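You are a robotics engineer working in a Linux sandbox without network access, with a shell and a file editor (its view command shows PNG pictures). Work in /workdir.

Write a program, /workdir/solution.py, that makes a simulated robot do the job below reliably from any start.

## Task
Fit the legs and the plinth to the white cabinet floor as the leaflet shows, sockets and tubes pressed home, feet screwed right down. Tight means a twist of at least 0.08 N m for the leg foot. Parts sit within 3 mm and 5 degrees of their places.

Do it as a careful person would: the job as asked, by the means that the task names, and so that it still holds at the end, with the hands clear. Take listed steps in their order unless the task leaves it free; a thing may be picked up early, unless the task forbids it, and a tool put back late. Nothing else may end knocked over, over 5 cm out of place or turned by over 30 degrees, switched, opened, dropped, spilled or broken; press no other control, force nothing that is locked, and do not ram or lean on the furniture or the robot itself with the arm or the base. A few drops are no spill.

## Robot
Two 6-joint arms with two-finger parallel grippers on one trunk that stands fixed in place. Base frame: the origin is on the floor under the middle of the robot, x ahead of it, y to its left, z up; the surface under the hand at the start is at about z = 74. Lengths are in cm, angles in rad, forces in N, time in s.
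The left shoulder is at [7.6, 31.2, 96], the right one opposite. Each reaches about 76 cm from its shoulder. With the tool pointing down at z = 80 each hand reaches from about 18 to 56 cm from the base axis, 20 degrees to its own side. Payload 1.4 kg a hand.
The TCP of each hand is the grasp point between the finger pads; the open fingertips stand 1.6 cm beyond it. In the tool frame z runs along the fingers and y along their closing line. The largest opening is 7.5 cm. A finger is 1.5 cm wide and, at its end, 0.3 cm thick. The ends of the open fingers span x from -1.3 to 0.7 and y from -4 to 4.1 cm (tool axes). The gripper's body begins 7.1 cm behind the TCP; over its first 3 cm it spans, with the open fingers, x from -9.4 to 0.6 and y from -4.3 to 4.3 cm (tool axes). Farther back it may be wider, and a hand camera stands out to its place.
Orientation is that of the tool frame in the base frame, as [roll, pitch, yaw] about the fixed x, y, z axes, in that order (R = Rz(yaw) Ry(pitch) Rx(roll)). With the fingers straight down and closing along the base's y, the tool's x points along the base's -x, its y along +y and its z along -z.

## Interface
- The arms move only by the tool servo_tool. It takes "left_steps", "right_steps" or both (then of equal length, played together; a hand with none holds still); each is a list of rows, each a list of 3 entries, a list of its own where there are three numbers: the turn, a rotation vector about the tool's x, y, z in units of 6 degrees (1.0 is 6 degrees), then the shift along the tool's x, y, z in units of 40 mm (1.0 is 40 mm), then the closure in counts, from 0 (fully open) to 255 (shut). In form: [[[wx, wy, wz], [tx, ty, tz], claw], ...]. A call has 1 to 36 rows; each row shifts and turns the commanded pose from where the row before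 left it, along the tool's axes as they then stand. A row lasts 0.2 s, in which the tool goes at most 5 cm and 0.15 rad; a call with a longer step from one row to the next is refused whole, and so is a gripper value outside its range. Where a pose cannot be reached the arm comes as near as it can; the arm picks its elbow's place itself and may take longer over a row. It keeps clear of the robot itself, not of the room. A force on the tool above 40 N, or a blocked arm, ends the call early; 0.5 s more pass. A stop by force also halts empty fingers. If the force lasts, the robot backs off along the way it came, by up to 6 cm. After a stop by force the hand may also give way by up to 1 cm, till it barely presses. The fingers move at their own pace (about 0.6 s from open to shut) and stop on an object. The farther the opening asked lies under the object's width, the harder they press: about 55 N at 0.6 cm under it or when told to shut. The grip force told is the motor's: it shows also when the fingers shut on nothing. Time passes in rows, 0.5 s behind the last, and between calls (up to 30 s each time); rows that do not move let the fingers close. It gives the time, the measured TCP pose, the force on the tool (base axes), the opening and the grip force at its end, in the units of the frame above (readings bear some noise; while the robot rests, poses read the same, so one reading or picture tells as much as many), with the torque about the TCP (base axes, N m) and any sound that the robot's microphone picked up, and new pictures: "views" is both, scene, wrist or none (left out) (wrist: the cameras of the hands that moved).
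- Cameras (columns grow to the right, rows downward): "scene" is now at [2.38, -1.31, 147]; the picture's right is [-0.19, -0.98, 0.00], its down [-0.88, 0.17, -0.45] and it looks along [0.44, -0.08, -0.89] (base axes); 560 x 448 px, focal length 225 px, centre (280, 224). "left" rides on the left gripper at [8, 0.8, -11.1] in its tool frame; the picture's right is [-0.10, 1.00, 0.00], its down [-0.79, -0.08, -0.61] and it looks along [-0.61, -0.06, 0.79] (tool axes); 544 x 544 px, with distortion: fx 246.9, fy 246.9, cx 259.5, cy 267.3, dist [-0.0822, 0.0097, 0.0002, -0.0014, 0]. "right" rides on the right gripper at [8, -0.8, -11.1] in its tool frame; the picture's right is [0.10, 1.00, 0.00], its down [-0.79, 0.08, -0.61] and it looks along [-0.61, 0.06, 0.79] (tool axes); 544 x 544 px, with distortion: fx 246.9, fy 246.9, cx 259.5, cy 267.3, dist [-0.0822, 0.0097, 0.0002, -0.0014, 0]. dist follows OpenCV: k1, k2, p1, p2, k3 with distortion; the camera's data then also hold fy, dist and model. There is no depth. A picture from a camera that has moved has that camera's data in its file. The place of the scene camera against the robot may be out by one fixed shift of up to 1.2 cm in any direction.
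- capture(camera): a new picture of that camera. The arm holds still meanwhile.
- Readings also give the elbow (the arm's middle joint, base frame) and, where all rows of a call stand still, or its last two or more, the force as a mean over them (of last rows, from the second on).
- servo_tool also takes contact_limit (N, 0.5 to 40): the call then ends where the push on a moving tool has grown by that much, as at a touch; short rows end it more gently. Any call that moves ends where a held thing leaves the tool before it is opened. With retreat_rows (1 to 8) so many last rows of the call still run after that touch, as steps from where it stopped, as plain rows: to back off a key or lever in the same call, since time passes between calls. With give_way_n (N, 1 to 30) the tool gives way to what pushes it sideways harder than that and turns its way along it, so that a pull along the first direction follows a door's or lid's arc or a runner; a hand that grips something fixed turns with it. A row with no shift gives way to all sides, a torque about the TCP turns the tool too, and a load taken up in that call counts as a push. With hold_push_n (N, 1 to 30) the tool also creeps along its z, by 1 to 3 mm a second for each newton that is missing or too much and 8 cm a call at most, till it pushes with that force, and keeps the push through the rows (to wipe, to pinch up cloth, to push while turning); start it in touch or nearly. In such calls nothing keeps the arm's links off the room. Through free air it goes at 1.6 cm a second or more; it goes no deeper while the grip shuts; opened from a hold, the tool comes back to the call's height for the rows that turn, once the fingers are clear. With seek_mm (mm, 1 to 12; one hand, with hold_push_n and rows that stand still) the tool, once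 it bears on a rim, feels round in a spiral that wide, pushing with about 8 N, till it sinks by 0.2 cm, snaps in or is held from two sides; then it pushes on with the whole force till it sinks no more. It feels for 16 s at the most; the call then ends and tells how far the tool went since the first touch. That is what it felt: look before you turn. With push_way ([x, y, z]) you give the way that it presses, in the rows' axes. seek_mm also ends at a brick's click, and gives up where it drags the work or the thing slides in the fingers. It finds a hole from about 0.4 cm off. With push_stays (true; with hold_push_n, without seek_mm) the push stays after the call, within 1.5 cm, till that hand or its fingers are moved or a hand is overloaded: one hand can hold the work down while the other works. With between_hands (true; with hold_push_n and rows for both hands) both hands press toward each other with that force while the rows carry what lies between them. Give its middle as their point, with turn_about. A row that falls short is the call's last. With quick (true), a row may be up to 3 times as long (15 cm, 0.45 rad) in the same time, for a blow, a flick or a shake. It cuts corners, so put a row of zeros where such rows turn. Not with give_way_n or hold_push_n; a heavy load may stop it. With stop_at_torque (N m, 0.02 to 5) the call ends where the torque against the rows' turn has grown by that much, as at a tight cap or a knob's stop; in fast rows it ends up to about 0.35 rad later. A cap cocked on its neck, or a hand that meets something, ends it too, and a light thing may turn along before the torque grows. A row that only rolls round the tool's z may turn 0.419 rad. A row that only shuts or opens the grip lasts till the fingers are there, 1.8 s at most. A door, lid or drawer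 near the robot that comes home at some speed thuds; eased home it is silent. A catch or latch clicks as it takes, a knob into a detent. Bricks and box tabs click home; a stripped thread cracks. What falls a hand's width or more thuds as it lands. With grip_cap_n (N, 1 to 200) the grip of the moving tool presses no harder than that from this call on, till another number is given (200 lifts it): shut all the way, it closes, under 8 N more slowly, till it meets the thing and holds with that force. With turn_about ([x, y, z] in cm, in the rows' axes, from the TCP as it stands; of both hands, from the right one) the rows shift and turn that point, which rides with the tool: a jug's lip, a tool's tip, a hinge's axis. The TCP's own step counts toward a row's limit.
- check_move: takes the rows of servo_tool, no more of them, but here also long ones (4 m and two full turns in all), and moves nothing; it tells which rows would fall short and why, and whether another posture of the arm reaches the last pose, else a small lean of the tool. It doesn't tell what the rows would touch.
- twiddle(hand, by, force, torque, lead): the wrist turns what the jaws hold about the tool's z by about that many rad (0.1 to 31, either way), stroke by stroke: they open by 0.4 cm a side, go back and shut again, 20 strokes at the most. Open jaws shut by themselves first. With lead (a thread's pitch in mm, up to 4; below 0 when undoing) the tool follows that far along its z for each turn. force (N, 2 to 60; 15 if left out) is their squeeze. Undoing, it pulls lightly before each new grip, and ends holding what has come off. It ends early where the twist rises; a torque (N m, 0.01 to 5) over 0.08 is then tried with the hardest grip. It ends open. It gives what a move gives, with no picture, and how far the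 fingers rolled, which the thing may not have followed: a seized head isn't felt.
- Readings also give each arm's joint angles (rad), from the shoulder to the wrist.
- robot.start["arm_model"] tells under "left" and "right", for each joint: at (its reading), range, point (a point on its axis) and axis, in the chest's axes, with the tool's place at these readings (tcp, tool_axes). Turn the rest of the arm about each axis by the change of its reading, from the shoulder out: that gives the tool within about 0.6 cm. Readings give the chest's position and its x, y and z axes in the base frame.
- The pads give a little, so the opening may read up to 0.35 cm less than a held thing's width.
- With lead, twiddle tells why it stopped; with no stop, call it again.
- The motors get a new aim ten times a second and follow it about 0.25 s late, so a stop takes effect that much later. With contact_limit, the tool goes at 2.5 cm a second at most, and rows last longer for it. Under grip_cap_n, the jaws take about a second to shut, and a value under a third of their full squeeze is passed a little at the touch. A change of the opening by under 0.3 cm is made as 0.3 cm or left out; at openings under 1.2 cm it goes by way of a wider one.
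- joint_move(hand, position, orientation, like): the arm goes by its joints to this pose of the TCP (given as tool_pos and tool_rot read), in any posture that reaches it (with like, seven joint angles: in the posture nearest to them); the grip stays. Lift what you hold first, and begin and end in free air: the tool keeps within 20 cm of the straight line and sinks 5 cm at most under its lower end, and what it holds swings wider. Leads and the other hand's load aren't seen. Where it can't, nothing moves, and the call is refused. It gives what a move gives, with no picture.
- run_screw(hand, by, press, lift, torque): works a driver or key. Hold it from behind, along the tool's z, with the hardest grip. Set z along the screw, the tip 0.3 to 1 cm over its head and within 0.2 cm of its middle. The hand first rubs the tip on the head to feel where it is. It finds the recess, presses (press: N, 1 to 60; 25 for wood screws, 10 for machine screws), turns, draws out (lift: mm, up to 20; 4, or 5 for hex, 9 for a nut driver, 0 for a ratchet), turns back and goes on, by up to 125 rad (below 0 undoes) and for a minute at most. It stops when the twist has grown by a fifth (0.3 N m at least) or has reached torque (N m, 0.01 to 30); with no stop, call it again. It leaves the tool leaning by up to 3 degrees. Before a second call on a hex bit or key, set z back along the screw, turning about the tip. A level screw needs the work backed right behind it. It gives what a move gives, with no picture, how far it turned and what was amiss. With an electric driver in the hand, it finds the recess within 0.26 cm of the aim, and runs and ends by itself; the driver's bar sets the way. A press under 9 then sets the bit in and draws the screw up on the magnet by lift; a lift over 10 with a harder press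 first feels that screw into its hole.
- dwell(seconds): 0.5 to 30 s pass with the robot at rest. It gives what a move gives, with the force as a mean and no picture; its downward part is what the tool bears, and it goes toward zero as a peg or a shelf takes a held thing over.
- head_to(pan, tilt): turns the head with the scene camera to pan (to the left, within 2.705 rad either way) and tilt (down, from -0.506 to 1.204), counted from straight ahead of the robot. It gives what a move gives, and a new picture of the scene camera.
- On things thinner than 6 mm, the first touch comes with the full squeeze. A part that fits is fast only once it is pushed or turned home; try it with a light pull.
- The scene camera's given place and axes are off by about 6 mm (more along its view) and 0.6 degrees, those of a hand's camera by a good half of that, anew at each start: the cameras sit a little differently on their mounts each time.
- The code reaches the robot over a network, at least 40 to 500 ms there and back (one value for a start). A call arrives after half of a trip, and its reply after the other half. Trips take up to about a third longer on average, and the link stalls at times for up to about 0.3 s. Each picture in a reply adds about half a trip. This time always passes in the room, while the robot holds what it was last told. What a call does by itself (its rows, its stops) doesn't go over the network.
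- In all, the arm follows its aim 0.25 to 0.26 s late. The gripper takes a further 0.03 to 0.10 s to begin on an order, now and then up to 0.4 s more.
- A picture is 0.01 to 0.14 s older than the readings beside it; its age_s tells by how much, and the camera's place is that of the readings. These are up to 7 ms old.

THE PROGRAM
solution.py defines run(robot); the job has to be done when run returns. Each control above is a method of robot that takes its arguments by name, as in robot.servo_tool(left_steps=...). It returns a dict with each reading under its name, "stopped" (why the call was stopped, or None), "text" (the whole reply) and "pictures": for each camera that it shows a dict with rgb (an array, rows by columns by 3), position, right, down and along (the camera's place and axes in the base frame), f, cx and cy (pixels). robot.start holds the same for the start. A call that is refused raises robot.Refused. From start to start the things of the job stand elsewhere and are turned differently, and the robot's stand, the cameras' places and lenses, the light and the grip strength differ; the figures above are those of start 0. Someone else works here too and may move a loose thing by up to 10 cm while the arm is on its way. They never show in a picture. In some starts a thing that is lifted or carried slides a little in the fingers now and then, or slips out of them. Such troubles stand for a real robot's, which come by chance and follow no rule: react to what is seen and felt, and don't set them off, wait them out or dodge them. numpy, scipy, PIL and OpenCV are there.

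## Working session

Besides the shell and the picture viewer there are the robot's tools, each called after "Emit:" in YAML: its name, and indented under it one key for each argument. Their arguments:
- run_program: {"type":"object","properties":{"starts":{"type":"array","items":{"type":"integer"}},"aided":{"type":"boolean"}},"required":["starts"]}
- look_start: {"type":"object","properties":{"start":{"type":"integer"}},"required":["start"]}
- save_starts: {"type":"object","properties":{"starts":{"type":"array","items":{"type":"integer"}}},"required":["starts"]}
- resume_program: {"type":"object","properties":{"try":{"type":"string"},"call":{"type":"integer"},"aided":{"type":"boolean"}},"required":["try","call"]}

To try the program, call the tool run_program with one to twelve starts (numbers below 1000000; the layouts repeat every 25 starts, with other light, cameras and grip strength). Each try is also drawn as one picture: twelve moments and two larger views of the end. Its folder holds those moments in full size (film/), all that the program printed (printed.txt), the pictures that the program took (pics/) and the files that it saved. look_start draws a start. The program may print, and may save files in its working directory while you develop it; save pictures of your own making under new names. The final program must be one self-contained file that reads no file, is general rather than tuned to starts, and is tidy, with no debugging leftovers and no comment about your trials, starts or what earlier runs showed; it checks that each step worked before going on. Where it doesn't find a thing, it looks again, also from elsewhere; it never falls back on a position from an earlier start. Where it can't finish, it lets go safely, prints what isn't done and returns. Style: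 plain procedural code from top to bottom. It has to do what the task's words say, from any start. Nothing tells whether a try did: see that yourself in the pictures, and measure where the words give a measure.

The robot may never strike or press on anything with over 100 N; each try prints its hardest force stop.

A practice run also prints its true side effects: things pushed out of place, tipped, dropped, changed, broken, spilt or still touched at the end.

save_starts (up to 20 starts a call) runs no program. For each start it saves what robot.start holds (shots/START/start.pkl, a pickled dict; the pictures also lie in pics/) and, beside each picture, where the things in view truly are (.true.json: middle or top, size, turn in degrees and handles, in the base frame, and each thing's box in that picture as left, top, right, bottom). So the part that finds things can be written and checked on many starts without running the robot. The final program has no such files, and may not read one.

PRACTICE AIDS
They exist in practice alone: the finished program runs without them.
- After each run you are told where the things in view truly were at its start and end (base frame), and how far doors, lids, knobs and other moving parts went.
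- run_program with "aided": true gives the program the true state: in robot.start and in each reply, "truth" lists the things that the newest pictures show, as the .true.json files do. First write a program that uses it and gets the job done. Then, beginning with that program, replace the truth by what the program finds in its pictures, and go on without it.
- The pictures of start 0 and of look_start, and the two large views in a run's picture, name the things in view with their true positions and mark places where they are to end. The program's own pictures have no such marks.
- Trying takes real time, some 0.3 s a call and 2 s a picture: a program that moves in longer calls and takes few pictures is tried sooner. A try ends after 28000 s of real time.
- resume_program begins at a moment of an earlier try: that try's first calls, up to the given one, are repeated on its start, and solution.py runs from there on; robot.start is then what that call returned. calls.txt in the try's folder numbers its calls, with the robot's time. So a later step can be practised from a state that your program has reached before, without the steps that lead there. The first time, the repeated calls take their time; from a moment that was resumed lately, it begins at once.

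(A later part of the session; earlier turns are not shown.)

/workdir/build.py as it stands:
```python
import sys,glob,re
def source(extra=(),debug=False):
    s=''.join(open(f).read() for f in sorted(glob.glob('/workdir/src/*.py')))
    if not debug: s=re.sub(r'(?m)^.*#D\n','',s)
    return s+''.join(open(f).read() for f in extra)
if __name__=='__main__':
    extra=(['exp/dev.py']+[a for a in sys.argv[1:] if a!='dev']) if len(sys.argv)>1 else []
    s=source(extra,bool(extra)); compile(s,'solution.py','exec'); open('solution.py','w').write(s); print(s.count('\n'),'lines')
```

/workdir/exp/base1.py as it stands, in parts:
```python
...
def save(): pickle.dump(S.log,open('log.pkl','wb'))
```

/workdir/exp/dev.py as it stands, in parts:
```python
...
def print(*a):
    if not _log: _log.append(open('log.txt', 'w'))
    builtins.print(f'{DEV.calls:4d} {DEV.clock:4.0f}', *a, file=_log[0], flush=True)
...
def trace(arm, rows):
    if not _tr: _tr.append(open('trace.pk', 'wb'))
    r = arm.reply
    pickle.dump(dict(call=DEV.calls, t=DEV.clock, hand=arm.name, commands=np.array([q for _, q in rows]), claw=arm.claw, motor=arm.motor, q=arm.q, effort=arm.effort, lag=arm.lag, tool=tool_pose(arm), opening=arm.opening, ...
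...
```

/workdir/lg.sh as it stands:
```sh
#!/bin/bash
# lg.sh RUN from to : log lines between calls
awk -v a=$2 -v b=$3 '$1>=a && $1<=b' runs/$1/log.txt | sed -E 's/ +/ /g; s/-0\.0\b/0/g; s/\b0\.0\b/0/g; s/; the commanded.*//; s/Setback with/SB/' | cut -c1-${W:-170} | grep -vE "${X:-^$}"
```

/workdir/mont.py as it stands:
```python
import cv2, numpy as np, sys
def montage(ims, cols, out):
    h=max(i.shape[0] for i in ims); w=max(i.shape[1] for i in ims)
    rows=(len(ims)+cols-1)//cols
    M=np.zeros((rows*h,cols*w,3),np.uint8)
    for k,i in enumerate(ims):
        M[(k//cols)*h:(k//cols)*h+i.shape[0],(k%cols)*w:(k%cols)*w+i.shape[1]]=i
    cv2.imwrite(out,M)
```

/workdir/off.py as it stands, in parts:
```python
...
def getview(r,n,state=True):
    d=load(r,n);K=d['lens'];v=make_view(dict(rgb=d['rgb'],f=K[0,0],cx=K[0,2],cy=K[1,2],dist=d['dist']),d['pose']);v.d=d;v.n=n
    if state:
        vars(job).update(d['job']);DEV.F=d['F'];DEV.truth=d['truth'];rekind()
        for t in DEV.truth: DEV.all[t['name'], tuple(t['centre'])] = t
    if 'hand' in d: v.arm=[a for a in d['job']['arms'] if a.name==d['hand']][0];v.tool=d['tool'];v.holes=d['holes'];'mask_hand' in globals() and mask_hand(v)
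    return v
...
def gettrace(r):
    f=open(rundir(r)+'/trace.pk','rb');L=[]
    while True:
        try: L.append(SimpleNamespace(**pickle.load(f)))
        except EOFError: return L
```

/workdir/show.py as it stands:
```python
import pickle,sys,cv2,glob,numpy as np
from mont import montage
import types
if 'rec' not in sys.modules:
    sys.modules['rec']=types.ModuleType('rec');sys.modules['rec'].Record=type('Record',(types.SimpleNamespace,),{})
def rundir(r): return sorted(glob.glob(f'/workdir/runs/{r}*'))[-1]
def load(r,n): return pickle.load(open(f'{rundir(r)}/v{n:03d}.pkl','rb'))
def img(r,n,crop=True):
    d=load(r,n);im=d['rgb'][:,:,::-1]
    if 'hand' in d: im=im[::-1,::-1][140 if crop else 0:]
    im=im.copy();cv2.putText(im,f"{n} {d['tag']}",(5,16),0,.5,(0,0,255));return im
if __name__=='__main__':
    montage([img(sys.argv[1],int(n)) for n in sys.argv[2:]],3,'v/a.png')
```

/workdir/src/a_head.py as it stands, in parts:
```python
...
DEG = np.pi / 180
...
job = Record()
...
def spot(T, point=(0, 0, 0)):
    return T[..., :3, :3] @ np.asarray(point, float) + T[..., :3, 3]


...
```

```bash
cd /workdir; W=190 ./lg.sh 024_start11 55 112; echo ...; X='land|N \[' ./lg.sh 024_start11 128 330
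```

```text
 55 233 land [0. 0.] [1.6 0.4] [1.8 -1.7 -0.8 | -0.3 -0.3 -0.2] 
 60 243 land [0. 0.] [-0.9 0.6] [-1.4 0.5 -0.7 | -0.1 -0.1 0.2] 
 65 254 land [0. 0.] [-0.5 3.1] [-0.3 1.9 -0.3 | -0.3 -0.7 -0.4] 
 70 264 land [0. 0.] [-1.1 0.4] [-0.8 0.4 -0.7 | -0.2 -0.3 0.1] 
 72 267 in hand v24 cal 2 0.94 2 still 0.71 [0.1 0 0.1 | 0 0 0.1] <-0.3 -0.6 -0.8 y-90 t1/1> slid 0.69 [0.1 0 0.1 | 0 0.1 0.1] <-0.3 -0.6 -0.7 y-90 t1/1>
 76 276 land [0.3 0. ] [ 0.9 -2.1] [1.7 -3.0 -4.7 | -0.3 -0.3 0] 
 77 278 21N [-0.1 -2.2 1.2 | 0 0.1 -0.1] 19.6 3.88
 80 283 SET leg socket 1 fast False v25 0.18 [0.4 1.0 1.0 | -1.2 0 9.2] <0 0 -3.2 y-90 t0/0>
 80 283 SB leg socket 2: the leg socket does not sit on its seat
 82 288 SB leg socket 2: a move was stopped: out of reach
 86 301 SET leg socket 1 fast False v27 0.21 [1.2 0.4 0.8 | -0.8 2.0 -1.5] <-10.0 -8.0 -8.2 y-113 t0/0>
 88 308 SURVEY v29 [3, 4, 2, 4, 1] mouth [1.61 1.82 1.96 0.76] [('blo', -8.0, -28.0), ('lea', 19.0, -4.0), ('rac', 1.0, -41.0)] [-21.19 -64.03]
 88 308 take leg socket [ 6. 11. 3.] left slant 15 moves 1 cost 9
 89 312 close v30 0.78 cover 0.97 cal 0 0.91 2 [1.8 -1.1 -0.1 | 0 0 -1.5] <-0.2 -0.1 0.2 y-113 t0/0>
 93 323 shut 3.88 [7.6 -4.7 -0.4 | -0.9 -1.4 -0.2]
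 95 327 in hand v31 cal 0 0.89 14 still 0.69 [3.1 -0.1 -2.0 | 0 0 0.4] <0.4 0.2 -0.6 y-89 t1/2> slid 0.81 [2.5 -0.1 -2.3 | 0.3 1.8 0.5] <0.4 0.2 -0.9 y-89 t1/0>
 95 327 hover slant 16 v31 q [-0.46 1.19 -0.88 0.9 0.04 -0.17]
 100 338 SB leg socket 2: a move was stopped: stopped in row 3 (left hand): the arm was blocked
 102 341 SB leg socket 2: a move was stopped: stopped in row 2 (left hand): the force on the tool passed its limit at 40 N (the readings are from after the stop)
 104 344 SB leg socket 2: a move was stopped: stopped in row 3 (left hand): the arm was blocked
 106 346 SB leg socket 2: a move was stopped: stopped in row 2 (left hand): the force on the tool passed its limit at 40 N (the readings are from after the stop)
 108 352 in hand v32 cal 4 0.94 5 still 0.77 [0.3 -0.2 0 | 0 0 -0.1] <-0.4 0.6 -1.0 y-120 t1/1> slid 0.78 [0.1 0.1 0 | 0.7 0.4 0] <-0.5 0.7 -1.0 y-120 t1/1>
...
 130 454 SURVEY v47 [3, 4, 2, 4, 1] mouth [1.65 1.81 1.72 0.62] [('blo', -8.0, -28.0), ('lea', 19.0, -4.0), ('rac', 1.0, -41.0)] [-21.19 -64.03]
 130 454 take leg socket [-10. 30. 2.] left slant 0 moves 1 cost 9
 131 459 close v48 0.81 cover 0.90 cal 0 0.00 0 [-0.1 -0.5 0 | 0 0 2.6] <-2.1 0.5 -0.7 y-52 t0/0>
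 134 466 shut 3.88 [-0.3 0.1 0 | 0 0.2 0.1]
 136 474 in hand v49 cal 6 0.96 44 still 0.87 [-0.5 1.6 -0.5 | 0 0 -0.3] <-0.3 1.3 -0.7 y90 t0/0> slid 0.88 [-0.4 1.6 -0.7 | 0 -0.1 -0.4] <-0.3 1.3 -0.9 y90 t0/0>
 136 474 hover slant 0 v49 q [-0.38 1.25 -1.03 1.29 -0.02 -1.66]
 157 517 in hand v50 cal 0 0.39 0 still 0.85 [0.2 0.3 0.7 | 0 0 0.6] <6.1 -1.4 1.4 y90 t3/2> slid 0.89 [0.1 -0.2 0.9 | -1.3 0.1 0.7] <6.0 -1.6 1.6 y90 t3/3>
 157 517 SB leg socket 2: a pose is out of reach
 159 525 in hand v51 cal 0 0.00 0 still 0.73 [0 0.1 0.3 | 0 0 0] <-2.6 2.2 -0.3 y-60 t2/0> slid 0.75 [-0.2 0.7 0.1 | 1.8 0.8 0.1] <-2.6 2.3 -0.5 y-60 t2/2>
 165 542 SET leg socket 1 fast False v53 0.10 [0 -0.2 -5.0 | 1.1 0.2 13.7] <0 211.0 -0.3 y0 t0/0>
 165 542 take leg socket [-6. 47. 2.] left slant 15 moves 1 cost 10
 166 548 close v54 0.85 cover 0.94 cal 0 0.00 0 [-0.6 3.7 0 | 0 0 0.5] <-2.6 3.7 -0.8 y-140 t0/0>
 169 555 shut 3.88 [1.5 0.4 2.8 | -0.1 0 -0.3]
 171 564 in hand v55 cal 8 0.96 12 still 0.74 [0.7 -0.1 -0.5 | 0 0 0.3] <-0.8 -0.6 -0.1 y90 t0/0> slid 0.68 [0.6 -0.1 -2.3 | 2.3 0.6 -0.2] <-0.8 -1.3 -1.9 y90 t0/2>
 171 564 hover slant 15 v55 q [-0.46 1.16 -0.93 1.09 -0.22 0.85]
 174 571 SB leg socket 2: a move was stopped: stopped in row 8 (left hand): the force on the tool passed its limit at 40 N (the readings are from after the stop)
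 176 578 in hand v56 cal 3 0.96 20 still 0.83 [0 0 0.7 | 0 0 -0.1] <-0.3 0.7 -1.1 y-150 t0/0> slid 0.83 [0 0 0.8 | 0.2 -0.2 -0.1] <-0.3 0.7 -1.0 y-150 t0/0>
 182 594 SET leg socket 1 fast False v58 0.09 [0.5 0.7 3.5 | 0 0.4 -10.0] <111.0 -153.0 8.8 y-150 t0/0>
 182 594 take leg socket [ 0. 36. 2.] left slant 10 moves 1 cost 10
 183 598 close v59 0.77 cover 0.93 cal 0 0.00 0 [0 0.5 0 | 0 0 -0.7] <-2.0 2.5 -0.8 y-121 t0/0>
 187 608 shut 3.98 [1.0 -0.3 0.5 | 0.2 -0.1 -0.1]
 189 614 in hand v60 cal 4 0.91 1 still 0.76 [-0.6 0.8 -1.3 | 0 0 0] <-0.2 1.6 -1.0 y-90 t1/1> slid 0.76 [-0.5 0.9 -1.6 | 0.1 -0.4 -0.1] <-0.2 1.7 -1.3 y-90 t1/0>
 189 614 hover slant 10 v60 q [-0.34 1.06 -0.61 1.01 -0.18 -1.89]
 200 635 SET leg socket 1 fast False v61 0.85 [-0.1 0.7 2.2 | 0 0.2 0.1] <0 1.0 -3.2 y-90 t0/0>
 202 642 tips slant -20 mouth 0
 209 655 SET leg socket 1 fast True v62 0.81 [1.6 1.0 -1.8 | -0.2 0.7 0.3] <0 0 0.7 y-90 t0/0>
 209 655 take leg socket [-12. 36. 2.] left slant 20 moves 1 cost 10
 210 659 close v63 0.78 cover 0.93 cal 0 0.00 0 [2.9 1.9 0 | 0 0 -0.4] <0.9 2.9 -0.8 y-60 t0/0>
 213 666 shut 3.98 [0.4 0.3 0.3 | -0.1 0 -0.1]
 215 674 in hand v64 cal 2 0.90 4 still 0.79 [0 0.8 0 | 0 0 0.4] <-0.2 -0.4 0 y-179 t0/0> slid 0.81 [0 0.5 0 | -0.5 0.2 0.1] <-0.2 -0.5 0 y-179 t0/0>
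 215 674 hover slant 20 v64 q [-0.92 1.15 -0.87 0.86 -0.06 0.13]
 223 691 SET leg socket 2 fast True v65 0.80 [0 -0.4 -0.9 | 0.7 0 -0.1] <0 0 0.7 y-180 t0/0>
 223 691 take leg socket [-6. 26. 2.] left slant 0 moves 1 cost 8
 224 697 close v66 0.74 cover 0.95 cal 2 0.89 3 [0.8 -2.7 0 | 0 0 0.1] <-0.2 -0.7 -0.8 y-150 t0/0>
 227 704 shut 3.98 [0.1 0.7 0.8 | 0.3 0.1 -0.1]
 229 710 in hand v67 cal 0 0.91 4 still 0.77 [1.1 0.4 -1.0 | 0 0 -0.3] <0.6 -0.5 -0.8 y180 t1/0> slid 0.78 [1.3 0.3 -1.3 | -0.1 -0.1 -0.3] <0.8 -0.5 -1.1 y180 t1/0>
 229 710 hover slant 0 v67 q [-0.56 0.81 -0.21 0.91 -0.02 -0.54]
 240 730 SET leg socket 3 fast True v68 0.80 [0.3 0.1 -0.9 | 0 0.5 0] <0 0 -0.3 y-180 t0/0>
 240 730 take leg tube [14. 35. 2.] left slant 15 moves 2 cost 20
 241 738 close v69 0.16 cover 0.97 cal 0 0.00 0 [6.7 1.9 0 | 0 0 7.2] <19.5 10.2 0 y34 t90/90>
 241 738 SB leg tube 1: the leg tube is not where it was
 243 742 take leg tube [15. 36. 2.] left slant 30 moves 2 cost 21
 245 753 close v70 0.21 cover -0.46 cal 0 0.81 16 [7.8 1.4 0 | 0 0 7.4] <31.8 14.6 -0.1 y34 t90/90>
 245 753 SB leg tube 1: the leg tube is not where it was
 247 756 take leg tube [16. 36. 2.] left slant 20 moves 2 cost 21
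 249 770 close v71 0.33 cover -0.22 cal 0 0.00 0 [-1.8 -0.3 0 | 0 0 -1.3] <29.2 13.7 -0.1 y34 t90/90>
 249 770 SB leg tube 1: the leg tube is not where it was
 263 830 closer [[10, 38, 2], [14, 49, 2], [11, 28, 2], [24, 26, 2]]
 267 856 SURVEY v84 [0, 4, 2, 4, 1] mouth [1.7 2.18 0.43 2.77] [('blo', -8.0, -28.0), ('lea', 19.0, -4.0), ('rac', 1.0, -41.0)] [-21.19 -64.03]
 267 856 drag leg tube [28. 25. 2.] [-6. 8. 0.] slant 55 cost 13
 268 864 close v85 0.67 cover 0.78 cal 0 0.00 0 [1.7 -1.8 -0.1 | 0 0 -0.5] <0.8 -0.4 -0.2 y-9 t90/90>
 276 898 SURVEY v89 [0, 4, 2, 4, 1] mouth [ 1.7 2.18 0.43 -2.66] [('blo', -8.0, -28.0), ('lea', 19.0, -4.0), ('rac', 1.0, -41.0)] [-21.19 -64.03]
 276 898 drag leg tube [28. 28. 2.] [-7. 1. 0.] slant 45 cost 21
 278 913 close v90 0.75 cover 0.95 cal 0 0.00 0 [3.7 2.0 0 | 0 0 1.0] <2.2 0.4 -0.1 y51 t90/90>
 286 941 closer [[11, 28, 2]]
 287 947 SURVEY v95 [0, 4, 2, 4, 1] mouth [ 1.7 2.18 -5.02 1.65] [('blo', -8.0, -28.0), ('lea', 19.0, -4.0), ('rac', 1.0, -41.0)] [-21.19 -64.03]
 287 947 drag leg tube [28. 28. 2.] [-5. -5. 0.] slant 55 cost 13
 288 956 close v96 0.58 cover 0.90 cal 0 0.00 0 [3.4 -2.5 -0.1 | 0 0 0.2] <-0.7 -0.7 -0.1 y66 t90/90>
 297 987 SURVEY v100 [0, 4, 2, 4, 1] mouth [ 1.7 2.18 1.65 -2.32] [('blo', -8.0, -28.0), ('lea', 19.0, -4.0), ('rac', 1.0, -41.0)] [-21.19 -64.03]
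 297 987 drag leg tube [28. 27. 2.] [-7. -2. 0.] slant 50 cost 21
 298 994 close v101 0.63 cover 0.89 cal 0 0.00 0 [0.3 2.3 -0.2 | 0 0 2.1] <1.4 0 -0.2 y56 t90/90>
 307 1024 closer [[11, 28, 2]]
 308 1030 SURVEY v106 [0, 4, 2, 4, 1] mouth [2.12 2.18 2.88 1.11] [('blo', -8.0, -28.0), ('lea', 19.0, -4.0), ('rac', 1.0, -41.0)] [-21.19 -64.03]
 308 1030 drag leg tube [28. 27. 2.] [-6. 8. 0.] slant 50 cost 10
 309 1036 close v107 0.14 cover -0.33 cal 0 0.00 0 [-0.1 -1.4 0 | 0 0 -1.9] <-5.1 37.0 -0.1 y-84 t90/90>
 309 1036 SB leg tube 1: the leg tube is not where it was
 312 1041 SB leg tube 1: a move was stopped: stopped in row 6 (left hand): the force on the tool passed its limit at 42 N (the readings are from after the stop)
 315 1046 SB leg tube 1: a move was stopped: stopped in row 5 (left hand): the force on the tool passed its limit at 40 N (the readings are from after the stop)
 318 1051 SB leg tube 1: a move was stopped: stopped in row 6 (left hand): the force on the tool passed its limit at 40 N (the readings are from after the stop)
 321 1055 SB leg tube 1: a move was stopped: stopped in row 5 (left hand): the force on the tool passed its limit at 51 N (the readings are from after the stop)
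 323 1058 drag leg tube [28. 27. 2.] [-6. 8. 0.] slant 50 cost 14
 325 1068 SB leg tube 1: a move was stopped: stopped in row 18 (left hand): the arm was blocked (hand on something outside)
 328 1073 SB leg tube 1: a move was stopped: stopped in row 5 (left hand): the force on the tool passed its limit at 40 N (the readings are from after the stop)
```

```bash
cd /workdir && python3 show.py 024_start11 24 25 26 27 50 107; cat > t.py <<'E'
exec(open('off.py').read())
T=gettrace('024_start11')
for t in T:
    if 74<=t.call<=82 or 96<=t.call<=106 or 150<=t.call<=157 or 172<=t.call<=174: print(t.call,t.by[-3:-1],len(t.commands),'cmd',t.commands[-1],'m',t.motor,'tool',spot(t.tool),t.force,t.opening, t.text.split('\n')[-1][:70] if 'stopped' in t.text or 'reach' in t.text else '')
v=getview('024_start11',24);print(job.arms[0].errors[:6]/DEG, job.arms[0].errors[6:9])
E
python3 t.py
```

```text
74 ['land', 'follow'] 10 cmd [-0.55  1.22 -0.91  1.2  -0.02  1.83] m [-0.54  1.2  -0.91  1.22 -0.01  1.84] tool [ 5.43 10.57  5.89] [5.2, -1.0, 2.5] 3.88 
75 ['feel_in', 'land'] 5 cmd [-0.55  1.23 -0.89  1.18 -0.03  1.83] m [-0.54  1.21 -0.91  1.21 -0.02  1.83] tool [ 5.44 10.42  5.5 ] [0.7, 0.2, 3.3] 3.88 
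76 ['feel_in', 'push'] 3 cmd [-0.54  1.31 -0.85  1.19 -0.07  1.84] m [-0.54  1.21 -0.88  1.17 -0.02  1.84] tool [ 5.5  10.34  4.83] [5.9, -2.6, 13.8] 3.88 
77 ['press', 'push'] 3 cmd [-0.54  1.36 -0.84  1.22 -0.1   1.83] m [-0.54  1.22 -0.88  1.18 -0.02  1.84] tool [ 5.34 10.4   4.56] [5.7, -2.9, 19.6] 3.88 
78 ['press', 'push'] 5 cmd [-0.54  1.21 -0.88  1.18 -0.01  1.84] m [-0.54  1.21 -0.9   1.19 -0.01  1.84] tool [ 5.3  10.58  4.6 ] [-16.4, 10.1, -2.2] 3.88 
79 ['let_go', 'set_fingers'] 3 cmd [-0.54  1.21 -0.88  1.18 -0.01  1.84] m [-0.54  1.22 -0.91  1.2  -0.01  1.84] tool [ 5.37 10.56  4.63] [8.7, -5.6, 0.3] 5.37 
80 ['let_go', 'follow'] 8 cmd [-0.53  1.25 -1.09  1.38 -0.01  1.85] m [-0.53  1.25 -1.13  1.31 -0.01  1.84] tool [7.14 9.78 8.55] [-14.3, 8.1, -2.6] 5.37 
81 ['free_hands', 'set_fingers'] 3 cmd [-0.53  1.25 -1.09  1.38 -0.01  1.85] m [-0.53  1.29 -1.11  1.31 -0.01  1.84] tool [ 6.51 10.15  6.57] [12.0, -7.3, -0.7] 6.36 head pan, tilt: [-0.098, 1.052]
96 ['land', 'follow'] 11 cmd [-0.46  1.12 -0.73  0.83  0.05 -0.16] m [-0.46  1.12 -0.72  0.75  0.04 -0.16] tool [6.91 9.88 5.09] [-10.7, 6.8, 4.5] 3.88 
97 ['land', 'follow'] 12 cmd [-0.46  1.12 -0.73  0.83  0.06 -0.16] m [-0.46  1.11 -0.71  0.75  0.04 -0.16] tool [6.75 9.73 5.09] [-16.3, 8.9, 3.2] 3.88 
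98 ['feel_in', 'land'] 5 cmd [-0.46  1.12 -0.73  0.9   0.06 -0.17] m [-0.47  1.12 -0.72  0.76  0.05 -0.17] tool [6.79 9.73 5.15] [1.1, 0.3, 4.5] 3.88 
99 ['feel_in', 'push'] 3 cmd [-0.47  1.36 -0.95  1.02  0.05 -0.17] m [-0.46  1.28 -1.17  0.92  0.05 -0.17] tool [11.05  7.84  9.68] [-10.8, 6.3, 0.3] 3.88 stopped in row 3 (left hand): the arm was blocked; the commanded pose 
101 ['set_aside', 'follow'] 2 cmd [-0.44  1.35 -1.24  1.06  0.05 -0.16] m [-0.46  1.33 -1.13  0.98  0.05 -0.17] tool [8.23 9.2  4.98] [0.4, -0.7, -0.6] 3.88 stopped in row 2 (left hand): the force on the tool passed its limit a
103 ['set_aside', 'follow'] 3 cmd [-0.44  1.36 -1.24  1.15  0.05 -0.16] m [-0.45  1.32 -1.14  1.09  0.05 -0.17] tool [ 6.38 10.56  5.42] [-2.9, 1.5, -1.0] 3.88 stopped in row 3 (left hand): the arm was blocked; the commanded pose 
105 ['set_aside', 'follow'] 2 cmd [-0.44  1.35 -1.21  1.18  0.05 -0.16] m [-0.45  1.31 -1.13  1.12  0.04 -0.16] tool [ 5.58 11.    5.41] [-6.4, 3.5, 0.2] 3.88 stopped in row 2 (left hand): the force on the tool passed its limit a
150 ['feel_in', 'push'] 3 cmd [-0.38  1.31 -0.91  1.21  0.05 -1.68] m [-0.38  1.23 -0.93  1.2  -0.01 -1.67] tool [ 4.84 10.44  5.06] [10.6, -4.8, 12.9] 3.88 
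151 ['feel_in', 'push'] 2 cmd [-0.38  1.23 -0.93  1.2  -0.02 -1.67] m [-0.38  1.21 -0.91  1.19 -0.01 -1.67] tool [ 4.91 10.44  5.32] [-10.6, 5.0, -0.1] 3.88 
152 ['land', 'follow'] 10 cmd [-0.39  1.24 -1.06  1.27 -0.03 -1.68] m [-0.38  1.25 -1.03  1.25 -0.01 -1.67] tool [ 5.61 10.29  6.56] [-7.9, 3.2, -1.5] 3.88 
153 ['land', 'follow'] 10 cmd [-0.38  1.25 -1.06  1.28 -0.02 -1.68] m [-0.38  1.29 -1.07  1.3  -0.01 -1.67] tool [ 4.97 10.73  5.26] [16.1, -5.4, -2.3] 3.88 
154 ['feel_in', 'land'] 5 cmd [-0.39  1.23 -1.01  1.23 -0.03 -1.68] m [-0.38  1.27 -1.03  1.26 -0.01 -1.67] tool [ 5.14 10.63  5.07] [17.3, -6.8, -0.6] 3.88 
155 ['feel_in', 'push'] 3 cmd [-0.37  1.33 -0.95  1.23  0.03 -1.67] m [-0.38  1.27 -1.    1.24 -0.   -1.67] tool [ 5.15 10.58  5.04] [-12.9, 5.5, 9.4] 3.88 
156 ['feel_in', 'push'] 2 cmd [-0.38  1.26 -1.01  1.24 -0.01 -1.67] m [-0.38  1.25 -1.02  1.24 -0.01 -1.67] tool [ 5.84 10.37  6.17] [-16.4, 6.8, -0.1] 3.88 
157 ['feel_in', 'follow'] 6 cmd [-0.37  1.28 -1.13  1.33 -0.01 -1.66] m [-0.37  1.27 -1.1   1.31 -0.01 -1.66] tool [ 5.85 10.46  7.39] [-12.0, 3.4, -1.8] 3.88 
172 ['land', 'follow'] 11 cmd [-0.46  1.21 -0.89  1.02 -0.2   0.85] m [-0.45  1.17 -0.87  1.03 -0.22  0.87] tool [ 4.92 11.03  5.82] [-0.9, 1.6, 2.2] 3.88 
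173 ['land', 'follow'] 11 cmd [-0.47  1.21 -0.89  1.03 -0.2   0.85] m [-0.44  1.21 -0.94  1.07 -0.23  0.88] tool [ 5.28 11.18  5.75] [-3.0, 1.3, 1.2] 3.88 stopped in row 8 (left hand): the force on the tool passed its limit a
[ 0.09  0.41 -0.28  3.95  0.07 -1.2 ] [ 0.58  0.95 -0.53]
```

View /workdir/v/a.png

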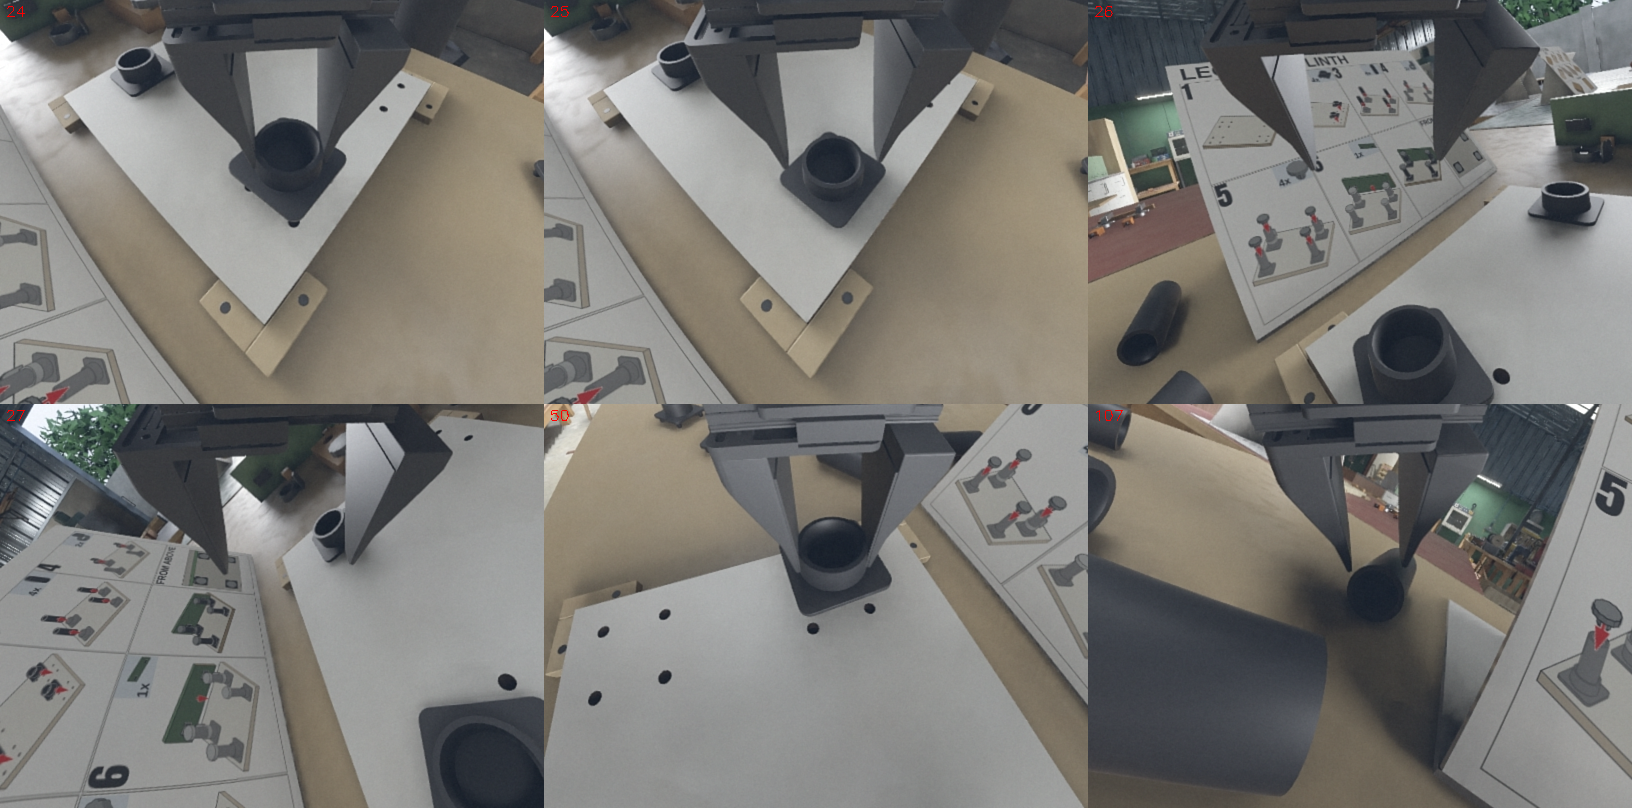

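```bash
cd /workdir && cat > t.py <<'E'
exec(open('off.py').read())
import os
R=[]
for d in sorted(glob.glob('runs/02[34]*/trace.pk')):
    f=open(d,'rb');T=[]
    while True:
        try: T.append(SimpleNamespace(**pickle.load(f)))
        except Exception: break
    s=int(d.split('start')[1].split('/')[0])
    for t in T:
        if t.by[-2] in('follow','set_fingers') and norm(t.effort)<1 and len(t.commands)>1 and abs(t.commands[-1]-t.commands[-2]).max()<1e-3 and 'screw_down' not in t.by:
            R.append([s,t.call,t.hand=='left',*t.motor,*(t.commands[-1]-t.motor),norm(t.force[:2]),'out of reach' in t.text,*t.q])
R=np.array(R,float);np.save('v/R.npy',R)
print(len(R))
for lo in np.arange(-1.25,0.3,.15):
    k=R[(R[:,5]>=lo)&(R[:,5]<lo+.15)]
    print('%.2f n%d'%(lo,len(k)),'F>6: %d'%(k[:,15]>6).sum(),'oor %d'%k[:,16].sum(),'medF %.1f'%np.median(k[:,15]))
for r in R[((R[:,15]>6)|(R[:,16]>0))]: print(r[:3].astype(int),r[4:7],'true',r[18:21],'off',r[10:13],r[15].round(),int(r[16]))
E
python3 t.py | cut -c1-150 | head -90
```

```text
1833
-1.25 n40 F>6: 19 oor 1 medF 5.4
-1.10 n160 F>6: 101 oor 0 medF 8.4
-0.95 n254 F>6: 148 oor 0 medF 7.7
-0.80 n244 F>6: 140 oor 0 medF 7.6
-0.65 n165 F>6: 95 oor 0 medF 8.6
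-0.50 n200 F>6: 105 oor 0 medF 7.5
-0.35 n138 F>6: 82 oor 0 medF 9.2
-0.20 n158 F>6: 71 oor 0 medF 3.8
-0.05 n140 F>6: 36 oor 0 medF 2.0
0.10 n57 F>6: 17 oor 0 medF 2.2
0.25 n67 F>6: 26 oor 0 medF 2.4
[  3 344   0] [ 0.8  -0.59  1.17] true [ 0.81 -0.59  1.17] off [ 0.03 -0.02  0.01] 12.0 0
[  3 357   0] [ 0.88 -0.74  1.14] true [ 0.89 -0.74  1.14] off [ 0.03 -0.02  0.02] 17.0 0
[  3 418   0] [ 1.03 -1.    1.38] true [ 1.04 -1.    1.38] off [0.02 0.   0.  ] 18.0 0
[  3 420   0] [ 0.78 -0.36  1.15] true [ 0.79 -0.37  1.16] off [-0.04  0.02 -0.02] 12.0 0
[0 7 1] [ 0.99 -1.06  1.03] true [ 1.   -1.06  1.04] off [ 0.02  0.01 -0.02] 7.0 0
[ 0 10  1] [ 0.68 -0.16  0.33] true [ 0.69 -0.15  0.35] off [-0.04  0.02 -0.02] 12.0 0
[ 0 13  0] [ 0.76 -0.72  1.37] true [ 0.77 -0.72  1.37] off [0.02 0.   0.01] 10.0 0
[ 0 14  0] [0.39 0.12 0.72] true [0.4  0.12 0.71] off [-0.03  0.01 -0.02] 7.0 0
[ 0 15  0] [0.4  0.1  0.75] true [0.41 0.1  0.74] off [ 0.02 -0.02  0.01] 10.0 0
[ 0 16  0] [0.19 0.57 0.11] true [0.2  0.58 0.11] off [-0.03  0.01 -0.02] 8.0 0
[ 0 19  0] [ 0.83 -0.68  1.14] true [ 0.84 -0.68  1.13] off [ 0.03 -0.02 -0.02] 16.0 0
[ 0 20  0] [-0.1   0.51  0.55] true [-0.1   0.51  0.55] off [-0.02  0.01 -0.02] 8.0 0
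[ 0 21  0] [ 0.87 -0.65  0.9 ] true [ 0.88 -0.65  0.9 ] off [ 0.02  0.01 -0.  ] 17.0 0
[ 0 22  0] [ 0.54 -0.38  1.16] true [ 0.55 -0.38  1.15] off [-0.03  0.02  0.01] 13.0 0
[ 0 25  1] [ 0.82 -0.8   1.17] true [ 0.83 -0.8   1.19] off [ 0.02 -0.01  0.01] 8.0 0
[ 0 26  1] [ 0.53 -0.36  0.97] true [ 0.54 -0.36  0.99] off [-0.04  0.02 -0.02] 11.0 0
[ 0 27  1] [0.04 0.22 1.24] true [0.05 0.22 1.25] off [-0.03  0.02  0.01] 9.0 0
[1 7 1] [ 0.73 -0.67  1.34] true [ 0.74 -0.66  1.35] off [ 0.04 -0.04  0.02] 15.0 0
[1 8 1] [ 0.5  -0.04  0.77] true [ 0.51 -0.03  0.77] off [-0.04  0.02 -0.01] 11.0 0
[ 1 10  1] [0.22 0.54 0.1 ] true [0.23 0.55 0.11] off [-0.03  0.02 -0.02] 8.0 0
[ 1 13  0] [ 0.85 -0.88  1.41] true [ 0.86 -0.87  1.41] off [ 0.02 -0.01  0.04] 9.0 0
[ 1 14  0] [ 0.49 -0.02  0.68] true [ 0.51 -0.02  0.75] off [-0.03  0.01 -0.01] 12.0 0
[ 1 16  0] [0.2  0.56 0.02] true [0.21 0.57 0.1 ] off [-0.03  0.01 -0.02] 8.0 0
[ 1 20  0] [ 0.77 -0.66  1.3 ] true [ 0.78 -0.65  1.37] off [ 0.03 -0.03  0.02] 10.0 0
[ 1 21  0] [0.44 0.04 1.15] true [0.45 0.05 1.22] off [-0.03  0.01 -0.02] 11.0 0
[11  7  1] [ 0.89 -0.94  1.24] true [ 0.9  -0.93  1.25] off [ 0.02 -0.    0.02] 15.0 0
[11  8  1] [ 0.75 -0.46  0.88] true [ 0.77 -0.45  0.94] off [-0.04  0.01 -0.02] 16.0 0
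[11  9  1] [ 0.74 -0.44  0.85] true [ 0.75 -0.43  0.92] off [-0.04  0.01 -0.02] 7.0 0
[11 10  1] [0.41 0.28 0.11] true [0.41 0.28 0.19] off [-0.03  0.01 -0.01] 9.0 0
[11 14  0] [ 0.51 -0.08  0.76] true [ 0.52 -0.07  0.8 ] off [-0.04  0.01 -0.02] 12.0 0
[11 15  0] [ 0.53 -0.12  0.79] true [ 0.54 -0.11  0.81] off [ 0.03 -0.02  0.02] 12.0 0
[11 16  0] [0.26 0.46 0.11] true [0.28 0.46 0.15] off [-0.02 -0.   -0.01] 8.0 0
[11 19  0] [ 0.74 -0.62  1.2 ] true [ 0.75 -0.63  1.24] off [ 0.03 -0.02 -0.02] 9.0 0
[11 20  0] [ 0.45 -0.12  0.91] true [ 0.47 -0.13  0.95] off [-0.03  0.01 -0.02] 9.0 0
[11 21  0] [ 0.67 -0.42  0.79] true [ 0.68 -0.43  0.83] off [ 0.03 -0.02 -0.01] 11.0 0
[11 22  0] [ 0.45 -0.16  1.19] true [ 0.47 -0.16  1.22] off [-0.02 -0.    0.03] 10.0 0
[11 24  1] [ 0.63 -0.38  1.19] true [ 0.64 -0.38  1.26] off [ 0.02 -0.01 -0.01] 10.0 0
[11 25  1] [ 0.74 -0.71  1.3 ] true [ 0.75 -0.71  1.37] off [ 0.02 -0.02  0.02] 17.0 0
[11 26  1] [ 0.36 -0.13  1.01] true [ 0.38 -0.13  1.08] off [-0.04  0.02 -0.02] 11.0 0
[11 27  1] [ 1.11 -0.75  0.49] true [ 1.12 -0.74  0.57] off [ 0.02 -0.   -0.02] 13.0 0
[11 28  1] [ 0.61  0.24 -0.11] true [ 0.63  0.24 -0.04] off [-0.03  0.01 -0.02] 8.0 0
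[11 29  1] [ 0.72 -0.07  0.16] true [ 0.73 -0.07  0.23] off [ 0.03 -0.02  0.02] 12.0 0
[11 31  0] [ 1.15 -0.82  0.69] true [ 1.16 -0.83  0.73] off [ 0.03 -0.02 -0.02] 16.0 0
[11 34  0] [ 1.19 -0.75  0.58] true [ 1.2  -0.75  0.62] off [ 0.03 -0.01 -0.01] 17.0 0
[11 45  1] [ 0.95 -0.47  1.03] true [ 0.96 -0.47  1.1 ] off [ 0.02 -0.02 -0.01] 14.0 0
[11 48  1] [ 1.01 -0.43  0.93] true [ 1.02 -0.43  1.  ] off [ 0.02  0.02 -0.02] 8.0 0
[11 51  1] [ 1.16 -0.88  1.23] true [ 1.17 -0.88  1.3 ] off [-0.03 -0.02 -0.  ] 19.0 0
[11 52  1] [ 1.22 -0.94  1.24] true [ 1.24 -0.94  1.31] off [-0.01  0.04 -0.04] 15.0 0
[11 53  1] [ 1.19 -0.91  1.22] true [ 1.21 -0.91  1.29] off [ 0.02  0.01 -0.02] 9.0 0
[11 57  1] [ 1.19 -0.89  1.2 ] true [ 1.21 -0.89  1.27] off [ 0.01  0.01 -0.02] 7.0 0
[11 58  1] [ 1.19 -0.9   1.21] true [ 1.21 -0.9   1.28] off [ 0.01  0.02 -0.02] 9.0 0
[11 62  1] [ 1.2  -0.89  1.21] true [ 1.22 -0.89  1.28] off [ 0.01  0.01 -0.02] 14.0 0
[11 63  1] [ 1.22 -0.93  1.23] true [ 1.24 -0.93  1.3 ] off [-0.01  0.05 -0.04] 17.0 0
[11 68  1] [ 1.21 -0.9   1.21] true [ 1.22 -0.91  1.28] off [ 0.    0.02 -0.02] 14.0 0
[11 79  1] [ 1.22 -0.91  1.2 ] true [ 1.24 -0.91  1.27] off [-0.01  0.03 -0.02] 10.0 0
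[11 80  1] [ 1.25 -1.13  1.31] true [ 1.27 -1.13  1.38] off [-0.01  0.04  0.07] 16.0 0
[11 81  1] [ 1.29 -1.11  1.31] true [ 1.3  -1.12  1.38] off [-0.04  0.02  0.06] 14.0 1
[11 85  1] [ 0.66 -0.08  0.09] true [ 0.68 -0.08  0.16] off [-0.06 -0.05  0.12] 13.0 0
[11 86  1] [ 0.8  -0.17  0.12] true [ 0.82 -0.17  0.19] off [-0.01 -0.04  0.14] 14.0 0
[11 87  1] [ 0.82 -0.72  1.06] true [ 0.84 -0.72  1.12] off [ 0.09 -0.24  0.21] 13.0 0
[11 88  1] [ 0.64 -0.12  0.69] true [ 0.66 -0.12  0.76] off [-0.05 -0.08  0.13] 7.0 0
[11 89  1] [ 1.12 -0.81  0.89] true [ 1.14 -0.8   0.96] off [ 0.02 -0.1   0.15] 15.0 0
[11 90  1] [ 1.18 -0.84  0.84] true [ 1.2  -0.84  0.91] off [-0.   -0.    0.08] 6.0 0
[11 95  1] [ 1.19 -0.88  0.9 ] true [ 1.22 -0.87  0.97] off [-0.01 -0.04  0.11] 18.0 0
[11 96  1] [ 1.12 -0.72  0.75] true [ 1.14 -0.72  0.82] off [ 0.   -0.01  0.08] 13.0 0
[11 97  1] [ 1.11 -0.71  0.75] true [ 1.13 -0.71  0.82] off [ 0.01 -0.02  0.08] 19.0 0
[ 11 113   1] [ 0.92 -0.43  0.44] true [ 0.94 -0.43  0.51] off [ 0.02 -0.02 -0.02] 13.0 0
[ 11 114   1] [ 0.67  0.11 -0.  ] true [0.69 0.11 0.07] off [-0.04  0.   -0.01] 7.0 0
[ 11 118   0] [ 0.54 -0.47  1.25] true [ 0.54 -0.47  1.29] off [ 0.04 -0.05  0.04] 10.0 0
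[ 11 124   1] [ 0.63 -0.54  1.21] true [ 0.65 -0.54  1.28] off [-0.03  0.    0.02] 9.0 0
[ 11 125   1] [ 0.35 -0.03  1.08] true [ 0.36 -0.03  1.15] off [-0.03  0.02 -0.02] 8.0 0
[ 11 126   1] [ 0.47 -0.34  1.31] true [ 0.48 -0.34  1.37] off [ 0.02 -0.02  0.02] 12.0 0
[ 11 127   1] [ 0.43  0.52 -0.24] true [ 0.45  0.52 -0.17] off [-0.04  0.01 -0.01] 7.0 0
[ 11 128   1] [ 0.65 -0.04  0.17] true [ 0.66 -0.04  0.24] off [ 0.02 -0.02  0.02] 9.0 0
[ 11 129   1] [ 0.9  -0.36  0.35] true [ 0.92 -0.36  0.42] off [ 0.03 -0.02  0.02] 11.0 0
[ 11 130   1] [0.65 0.05 0.09] true [0.67 0.05 0.16] off [-0.04  0.01 -0.02] 12.0 0
[ 11 131   1] [0.47 0.35 0.68] true [0.49 0.35 0.75] off [-0.03  0.02  0.01] 7.0 0
[ 11 136   1] [ 1.25 -1.03  1.29] true [ 1.27 -1.03  1.36] off [ 0.03 -0.03  0.02] 15.0 0Traceback (most recent call last):
  File "/workdir/t.py", line 18, in <module>
    for r in R[((R[:,15]>6)|(R[:,16]>0))]: print(r[:3].astype(int),r[4:7],'true',r[18:21],'off',r[10:13],r[15].round(),int(r[16]))
                                           ~~~~~^^^^^^^^^^^^^^^^^^^^^^^^^^^^^^^^^^^^^^^^^^^^^^^^^^^^^^^^^^^^^^^^^^^^^^^^^^^^^^^^^^
BrokenPipeError: [Errno 32] Broken pipe
```

```bash
cd /workdir && cat >> off.py <<'E'

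def alltraces(pat):
    for d in sorted(glob.glob(f'/workdir/runs/{pat}/trace.pk')):
        f=open(d,'rb');T=[]
        while True:
            try: T.append(SimpleNamespace(**pickle.load(f)))
            except Exception: break
        yield d.split('/')[-2],T
E
sed -i "s|def rundir(r): return sorted(glob.glob(f'/workdir/runs/{r}\*'))\[-1\]|def rundir(r): return (glob.glob(f'/workdir/runs/{r}') or sorted(glob.glob(f'/workdir/runs/{r}*')))[-1]|" show.py
cat > t.py <<'E'
exec(open('off.py').read())
for name,T in alltraces('02[2-4]*'):
    for t in T:
        if 'out of reach' in t.text:
            l=[x for x in t.text.split('\n') if 'reach' in x]
            print(name,t.call,t.hand,t.by[-3],len(t.commands),t.commands[0],t.commands[-1],'m',t.motor,l[0][:150])
import pickle
s=pickle.load(open('shots/0/start.pkl','rb'));print([j['range'] for j in s['arm_model']['left']['joints']] if 'joints' in s['arm_model']['left'] else s['arm_model']['left'].keys())
E
python3 t.py; grep -c . runs/024_start11/calls.txt; sed -n 80,84p runs/024_start11/calls.txt
```

```text
024_start11 81 left free_hands 3 [-0.53  1.25 -1.09  1.38 -0.01  1.85] [-0.53  1.25 -1.09  1.38 -0.01  1.85] m [-0.53  1.29 -1.11  1.31 -0.01  1.84] left hand out of reach, approached as far as the arm can: row 1 (row 1: the arm can't take that pose from this posture; short by 0.0 cm and 0.087 rad)
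024_start2 316 right screw_down 2 [ 0.36  0.99 -0.71  1.18 -0.33  1.25] [ 0.36  0.99 -0.71  1.18 -0.33  1.25] m [ 0.35  0.92 -0.66  1.14 -0.32  1.22] right hand out of reach, approached as far as the arm can: row 1 (row 1: the arm can't take that pose from this posture; short by 0.0 cm and 0.052 rad
024_start2 326 right screw_down 2 [ 0.4   0.79 -0.32  0.78 -0.4   0.88] [ 0.4   0.79 -0.32  0.78 -0.4   0.88] m [ 0.39  0.75 -0.32  0.77 -0.39  0.88] right hand out of reach, approached as far as the arm can: row 1 (row 1: the arm can't take that pose from this posture; short by 0.0 cm and 0.052 rad
024_start2 339 right screw_down 2 [ 0.32  0.96 -0.64  1.03 -0.13  0.51] [ 0.32  0.96 -0.64  1.03 -0.13  0.51] m [ 0.32  0.91 -0.63  1.02 -0.12  0.5 ] right hand out of reach, approached as far as the arm can: row 1 (row 1: the arm can't take that pose from this posture; short by 0.0 cm and 0.052 rad
024_start2 348 right screw_down 2 [ 0.39  0.65 -0.03  0.44 -0.3   0.51] [ 0.39  0.65 -0.03  0.44 -0.3   0.51] m [ 0.38  0.61 -0.02  0.4  -0.3   0.49] right hand out of reach, approached as far as the arm can: row 1 (row 1: the arm can't take that pose from this posture; short by 0.0 cm and 0.07 rad)
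024_start7 445 left park 31 [-0.32  1.37 -1.24  0.65  0.05  1.72] [ 1.16  0.14 -0.15  1.36 -0.    0.06] m [-0.29  1.39 -1.29  0.66  0.05  1.72] left hand out of reach, approached as far as the arm can: row 2 (row 2: the arm is stretched; short by 0.9 cm and 0.035 rad)
024_start9 348 left press 3 [-1.24  0.83 -0.05  0.94  0.4   1.32] [-1.24  0.85 -0.04  0.93  0.35  1.32] m [-1.24  0.81 -0.08  0.97  0.57  1.33] left hand out of reach, approached as far as the arm can: row 2 (row 2: the arm would meet the robot's body; short by 0.6 cm and 0.017 rad)
dict_keys(['at', 'range', 'point', 'axis', 'slides', 'tcp', 'tool_axes'])
337
80 283.4 s servo_tool
81 286.5 s servo_tool
82 287.5 s joint_move
83 289.1 s servo_tool
84 290.4 s servo_tool
```

```bash
cd /workdir && W=200 ./lg.sh 024_start2 300 372; cat > t.py <<'E'
exec(open('off.py').read())
np.set_printoptions(precision=3)
T=gettrace('024_start2')
for t in T:
    if 311<=t.call<=319 or 345<=t.call<=351: print(t.call,t.by[-2],len(t.commands),'cmd',t.commands[-1],'off',((t.commands[-1]-t.motor)*1e3).round().astype(int),t.force,t.opening)
E
python3 t.py
```

```text
 302 985 land [0. 0.] [0.2 0.4] [0.1 0.1 -8.0 | 0.1 -0.3 -0.1] 
 305 991 SET leg foot 0 fast False v63 0.73 [-0.2 0.5 14.6 | -0.4 -0.4 -0.1] <1.0 0 -13.0 y108 t0/0>
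 305 991 stroke right slant 20 span 140
 313 1024 v64 shut [-0.4 -0.3 0.2 4.64 12.3 end [-1.3 2.0 -1.3 | 0.4 -0.3 0.1] 4.64 0.09 140 z 9.52 0.72 <1.1 -0.3 0.2 y-31 t0/0>
 317 1037 SB leg foot 1: a move was stopped: out of reach
 319 1041 stroke right slant 30 span 130
 327 1070 SB leg foot 1: a move was stopped: out of reach
 329 1073 stroke right slant 15 span 100
 336 1101 v65 shut [-0.2 -1.2 0 | 4.73 8.4 end [-2.0 0.8 -1.7 | 0.1 0.6 -0.2] 4.73 0.1 100 z 9.25 0.69 <0.3 -0.2 0.5 y-41 t0/0>
 340 1113 SB leg foot 1: a move was stopped: out of reach
 342 1116 stroke right slant 35 span 110
 349 1140 SB leg foot 1: a move was stopped: out of reach
 351 1144 stroke right slant 45 span 160
 358 1176 v66 shut [0.6 -0.3 2.5 | 4.65 12.0 end [-0.5 1.4 0.4 | 0.2 0.2 0.1] 4.65 0 160 z 8.91 0.78 <0.4 0 0.1 y-50 t0/0>
 362 1195 v67 shut [0.6 1.5 5.2 4.71 9.6 end [0 -0.6 1.8 | 0 -0.2 0] 4.71 0.03 160 z 8.76 0.79 <0.1 -0.2 -0.4 y151 t0/0>
 366 1214 v68 shut [0.6 1.2 2.7 4.65 13.2 end [0 -0.4 0.4 | 0 -0.1 -0.5] 4.64 0.03 160 z 8.64 0.82 <0 -0.2 -0.6 y-10 t0/0>
 370 1234 v69 shut [-1.1 1.3 1.0 | 4.65 11.9 end [-0.2 -1.4 -1.2 | 0.1 0.2 -0.4] 4.64 0.09 160 z 8.52 0.81 <0 -0.1 0.2 y-169 t0/0>
311 follow 24 cmd [ 0.358  0.988 -0.721  1.186 -0.331  1.25 ] off [  6  63 -52  42 -17  26] [-4.3, -2.6, 4.0] 4.64
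312 set_fingers 2 cmd [ 0.358  0.988 -0.721  1.186 -0.331  1.25 ] off [  8  65 -51  42 -17  27] [1.6, 0.3, 0.1] 6.54
313 follow 25 cmd [ 0.261  0.993 -0.776  1.228  0.359 -1.262] off [ -6  52 -71  31  13   3] [-17.4, -3.4, -2.8] 6.54
314 set_fingers 4 cmd [ 0.261  0.993 -0.776  1.228  0.359 -1.262] off [ -4  49 -68  38  11   6] [-8.8, -1.3, 0.0] 4.75
315 follow 24 cmd [ 0.358  0.994 -0.709  1.178 -0.331  1.25 ] off [  6  71 -48  41 -16  28] [-3.3, -1.6, 4.7] 4.75
316 set_fingers 2 cmd [ 0.358  0.994 -0.709  1.178 -0.331  1.25 ] off [  7  74 -46  40 -14  28] [2.6, 1.8, 1.4] 6.55
318 set_fingers 3 cmd [ 0.351  0.92  -0.663  1.138 -0.316  1.222] off [ 1  0 -1  0  0  0] [0.6, -0.1, 0.0] 7.5
319 follow 4 cmd [ 0.35   0.961 -0.754  1.224 -0.316  1.221] off [ -1  27 -24  19   0  -1] [-15.6, -6.6, -3.4] 7.5
345 land 5 cmd [ 0.19   0.976 -0.774  1.272  0.638 -1.524] off [  8 -40  25 -29  13  16] [14.6, 0.7, 0.2] 6.5
346 set_fingers 4 cmd [ 0.19   0.976 -0.774  1.272  0.638 -1.524] off [  7 -33   5 -11  12  11] [18.5, 1.4, 1.6] 4.69
347 follow 20 cmd [ 0.387  0.653 -0.029  0.441 -0.301  0.508] off [  7  43 -10  41  -6  17] [-8.7, -5.1, 3.4] 4.69
348 set_fingers 2 cmd [ 0.387  0.653 -0.029  0.441 -0.301  0.508] off [ 7 44 -8 39 -5 18] [1.9, 0.8, 0.1] 6.5
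350 set_fingers 3 cmd [ 0.379  0.609 -0.021  0.402 -0.296  0.49 ] off [ 2  1 -1  0 -1  1] [0.2, 0.5, -0.1] 7.5
351 follow 4 cmd [ 0.377  0.556 -0.084  0.492 -0.295  0.489] off [ -1 -38 -17  19   2   0] [0.2, -0.2, -5.0] 7.5
```

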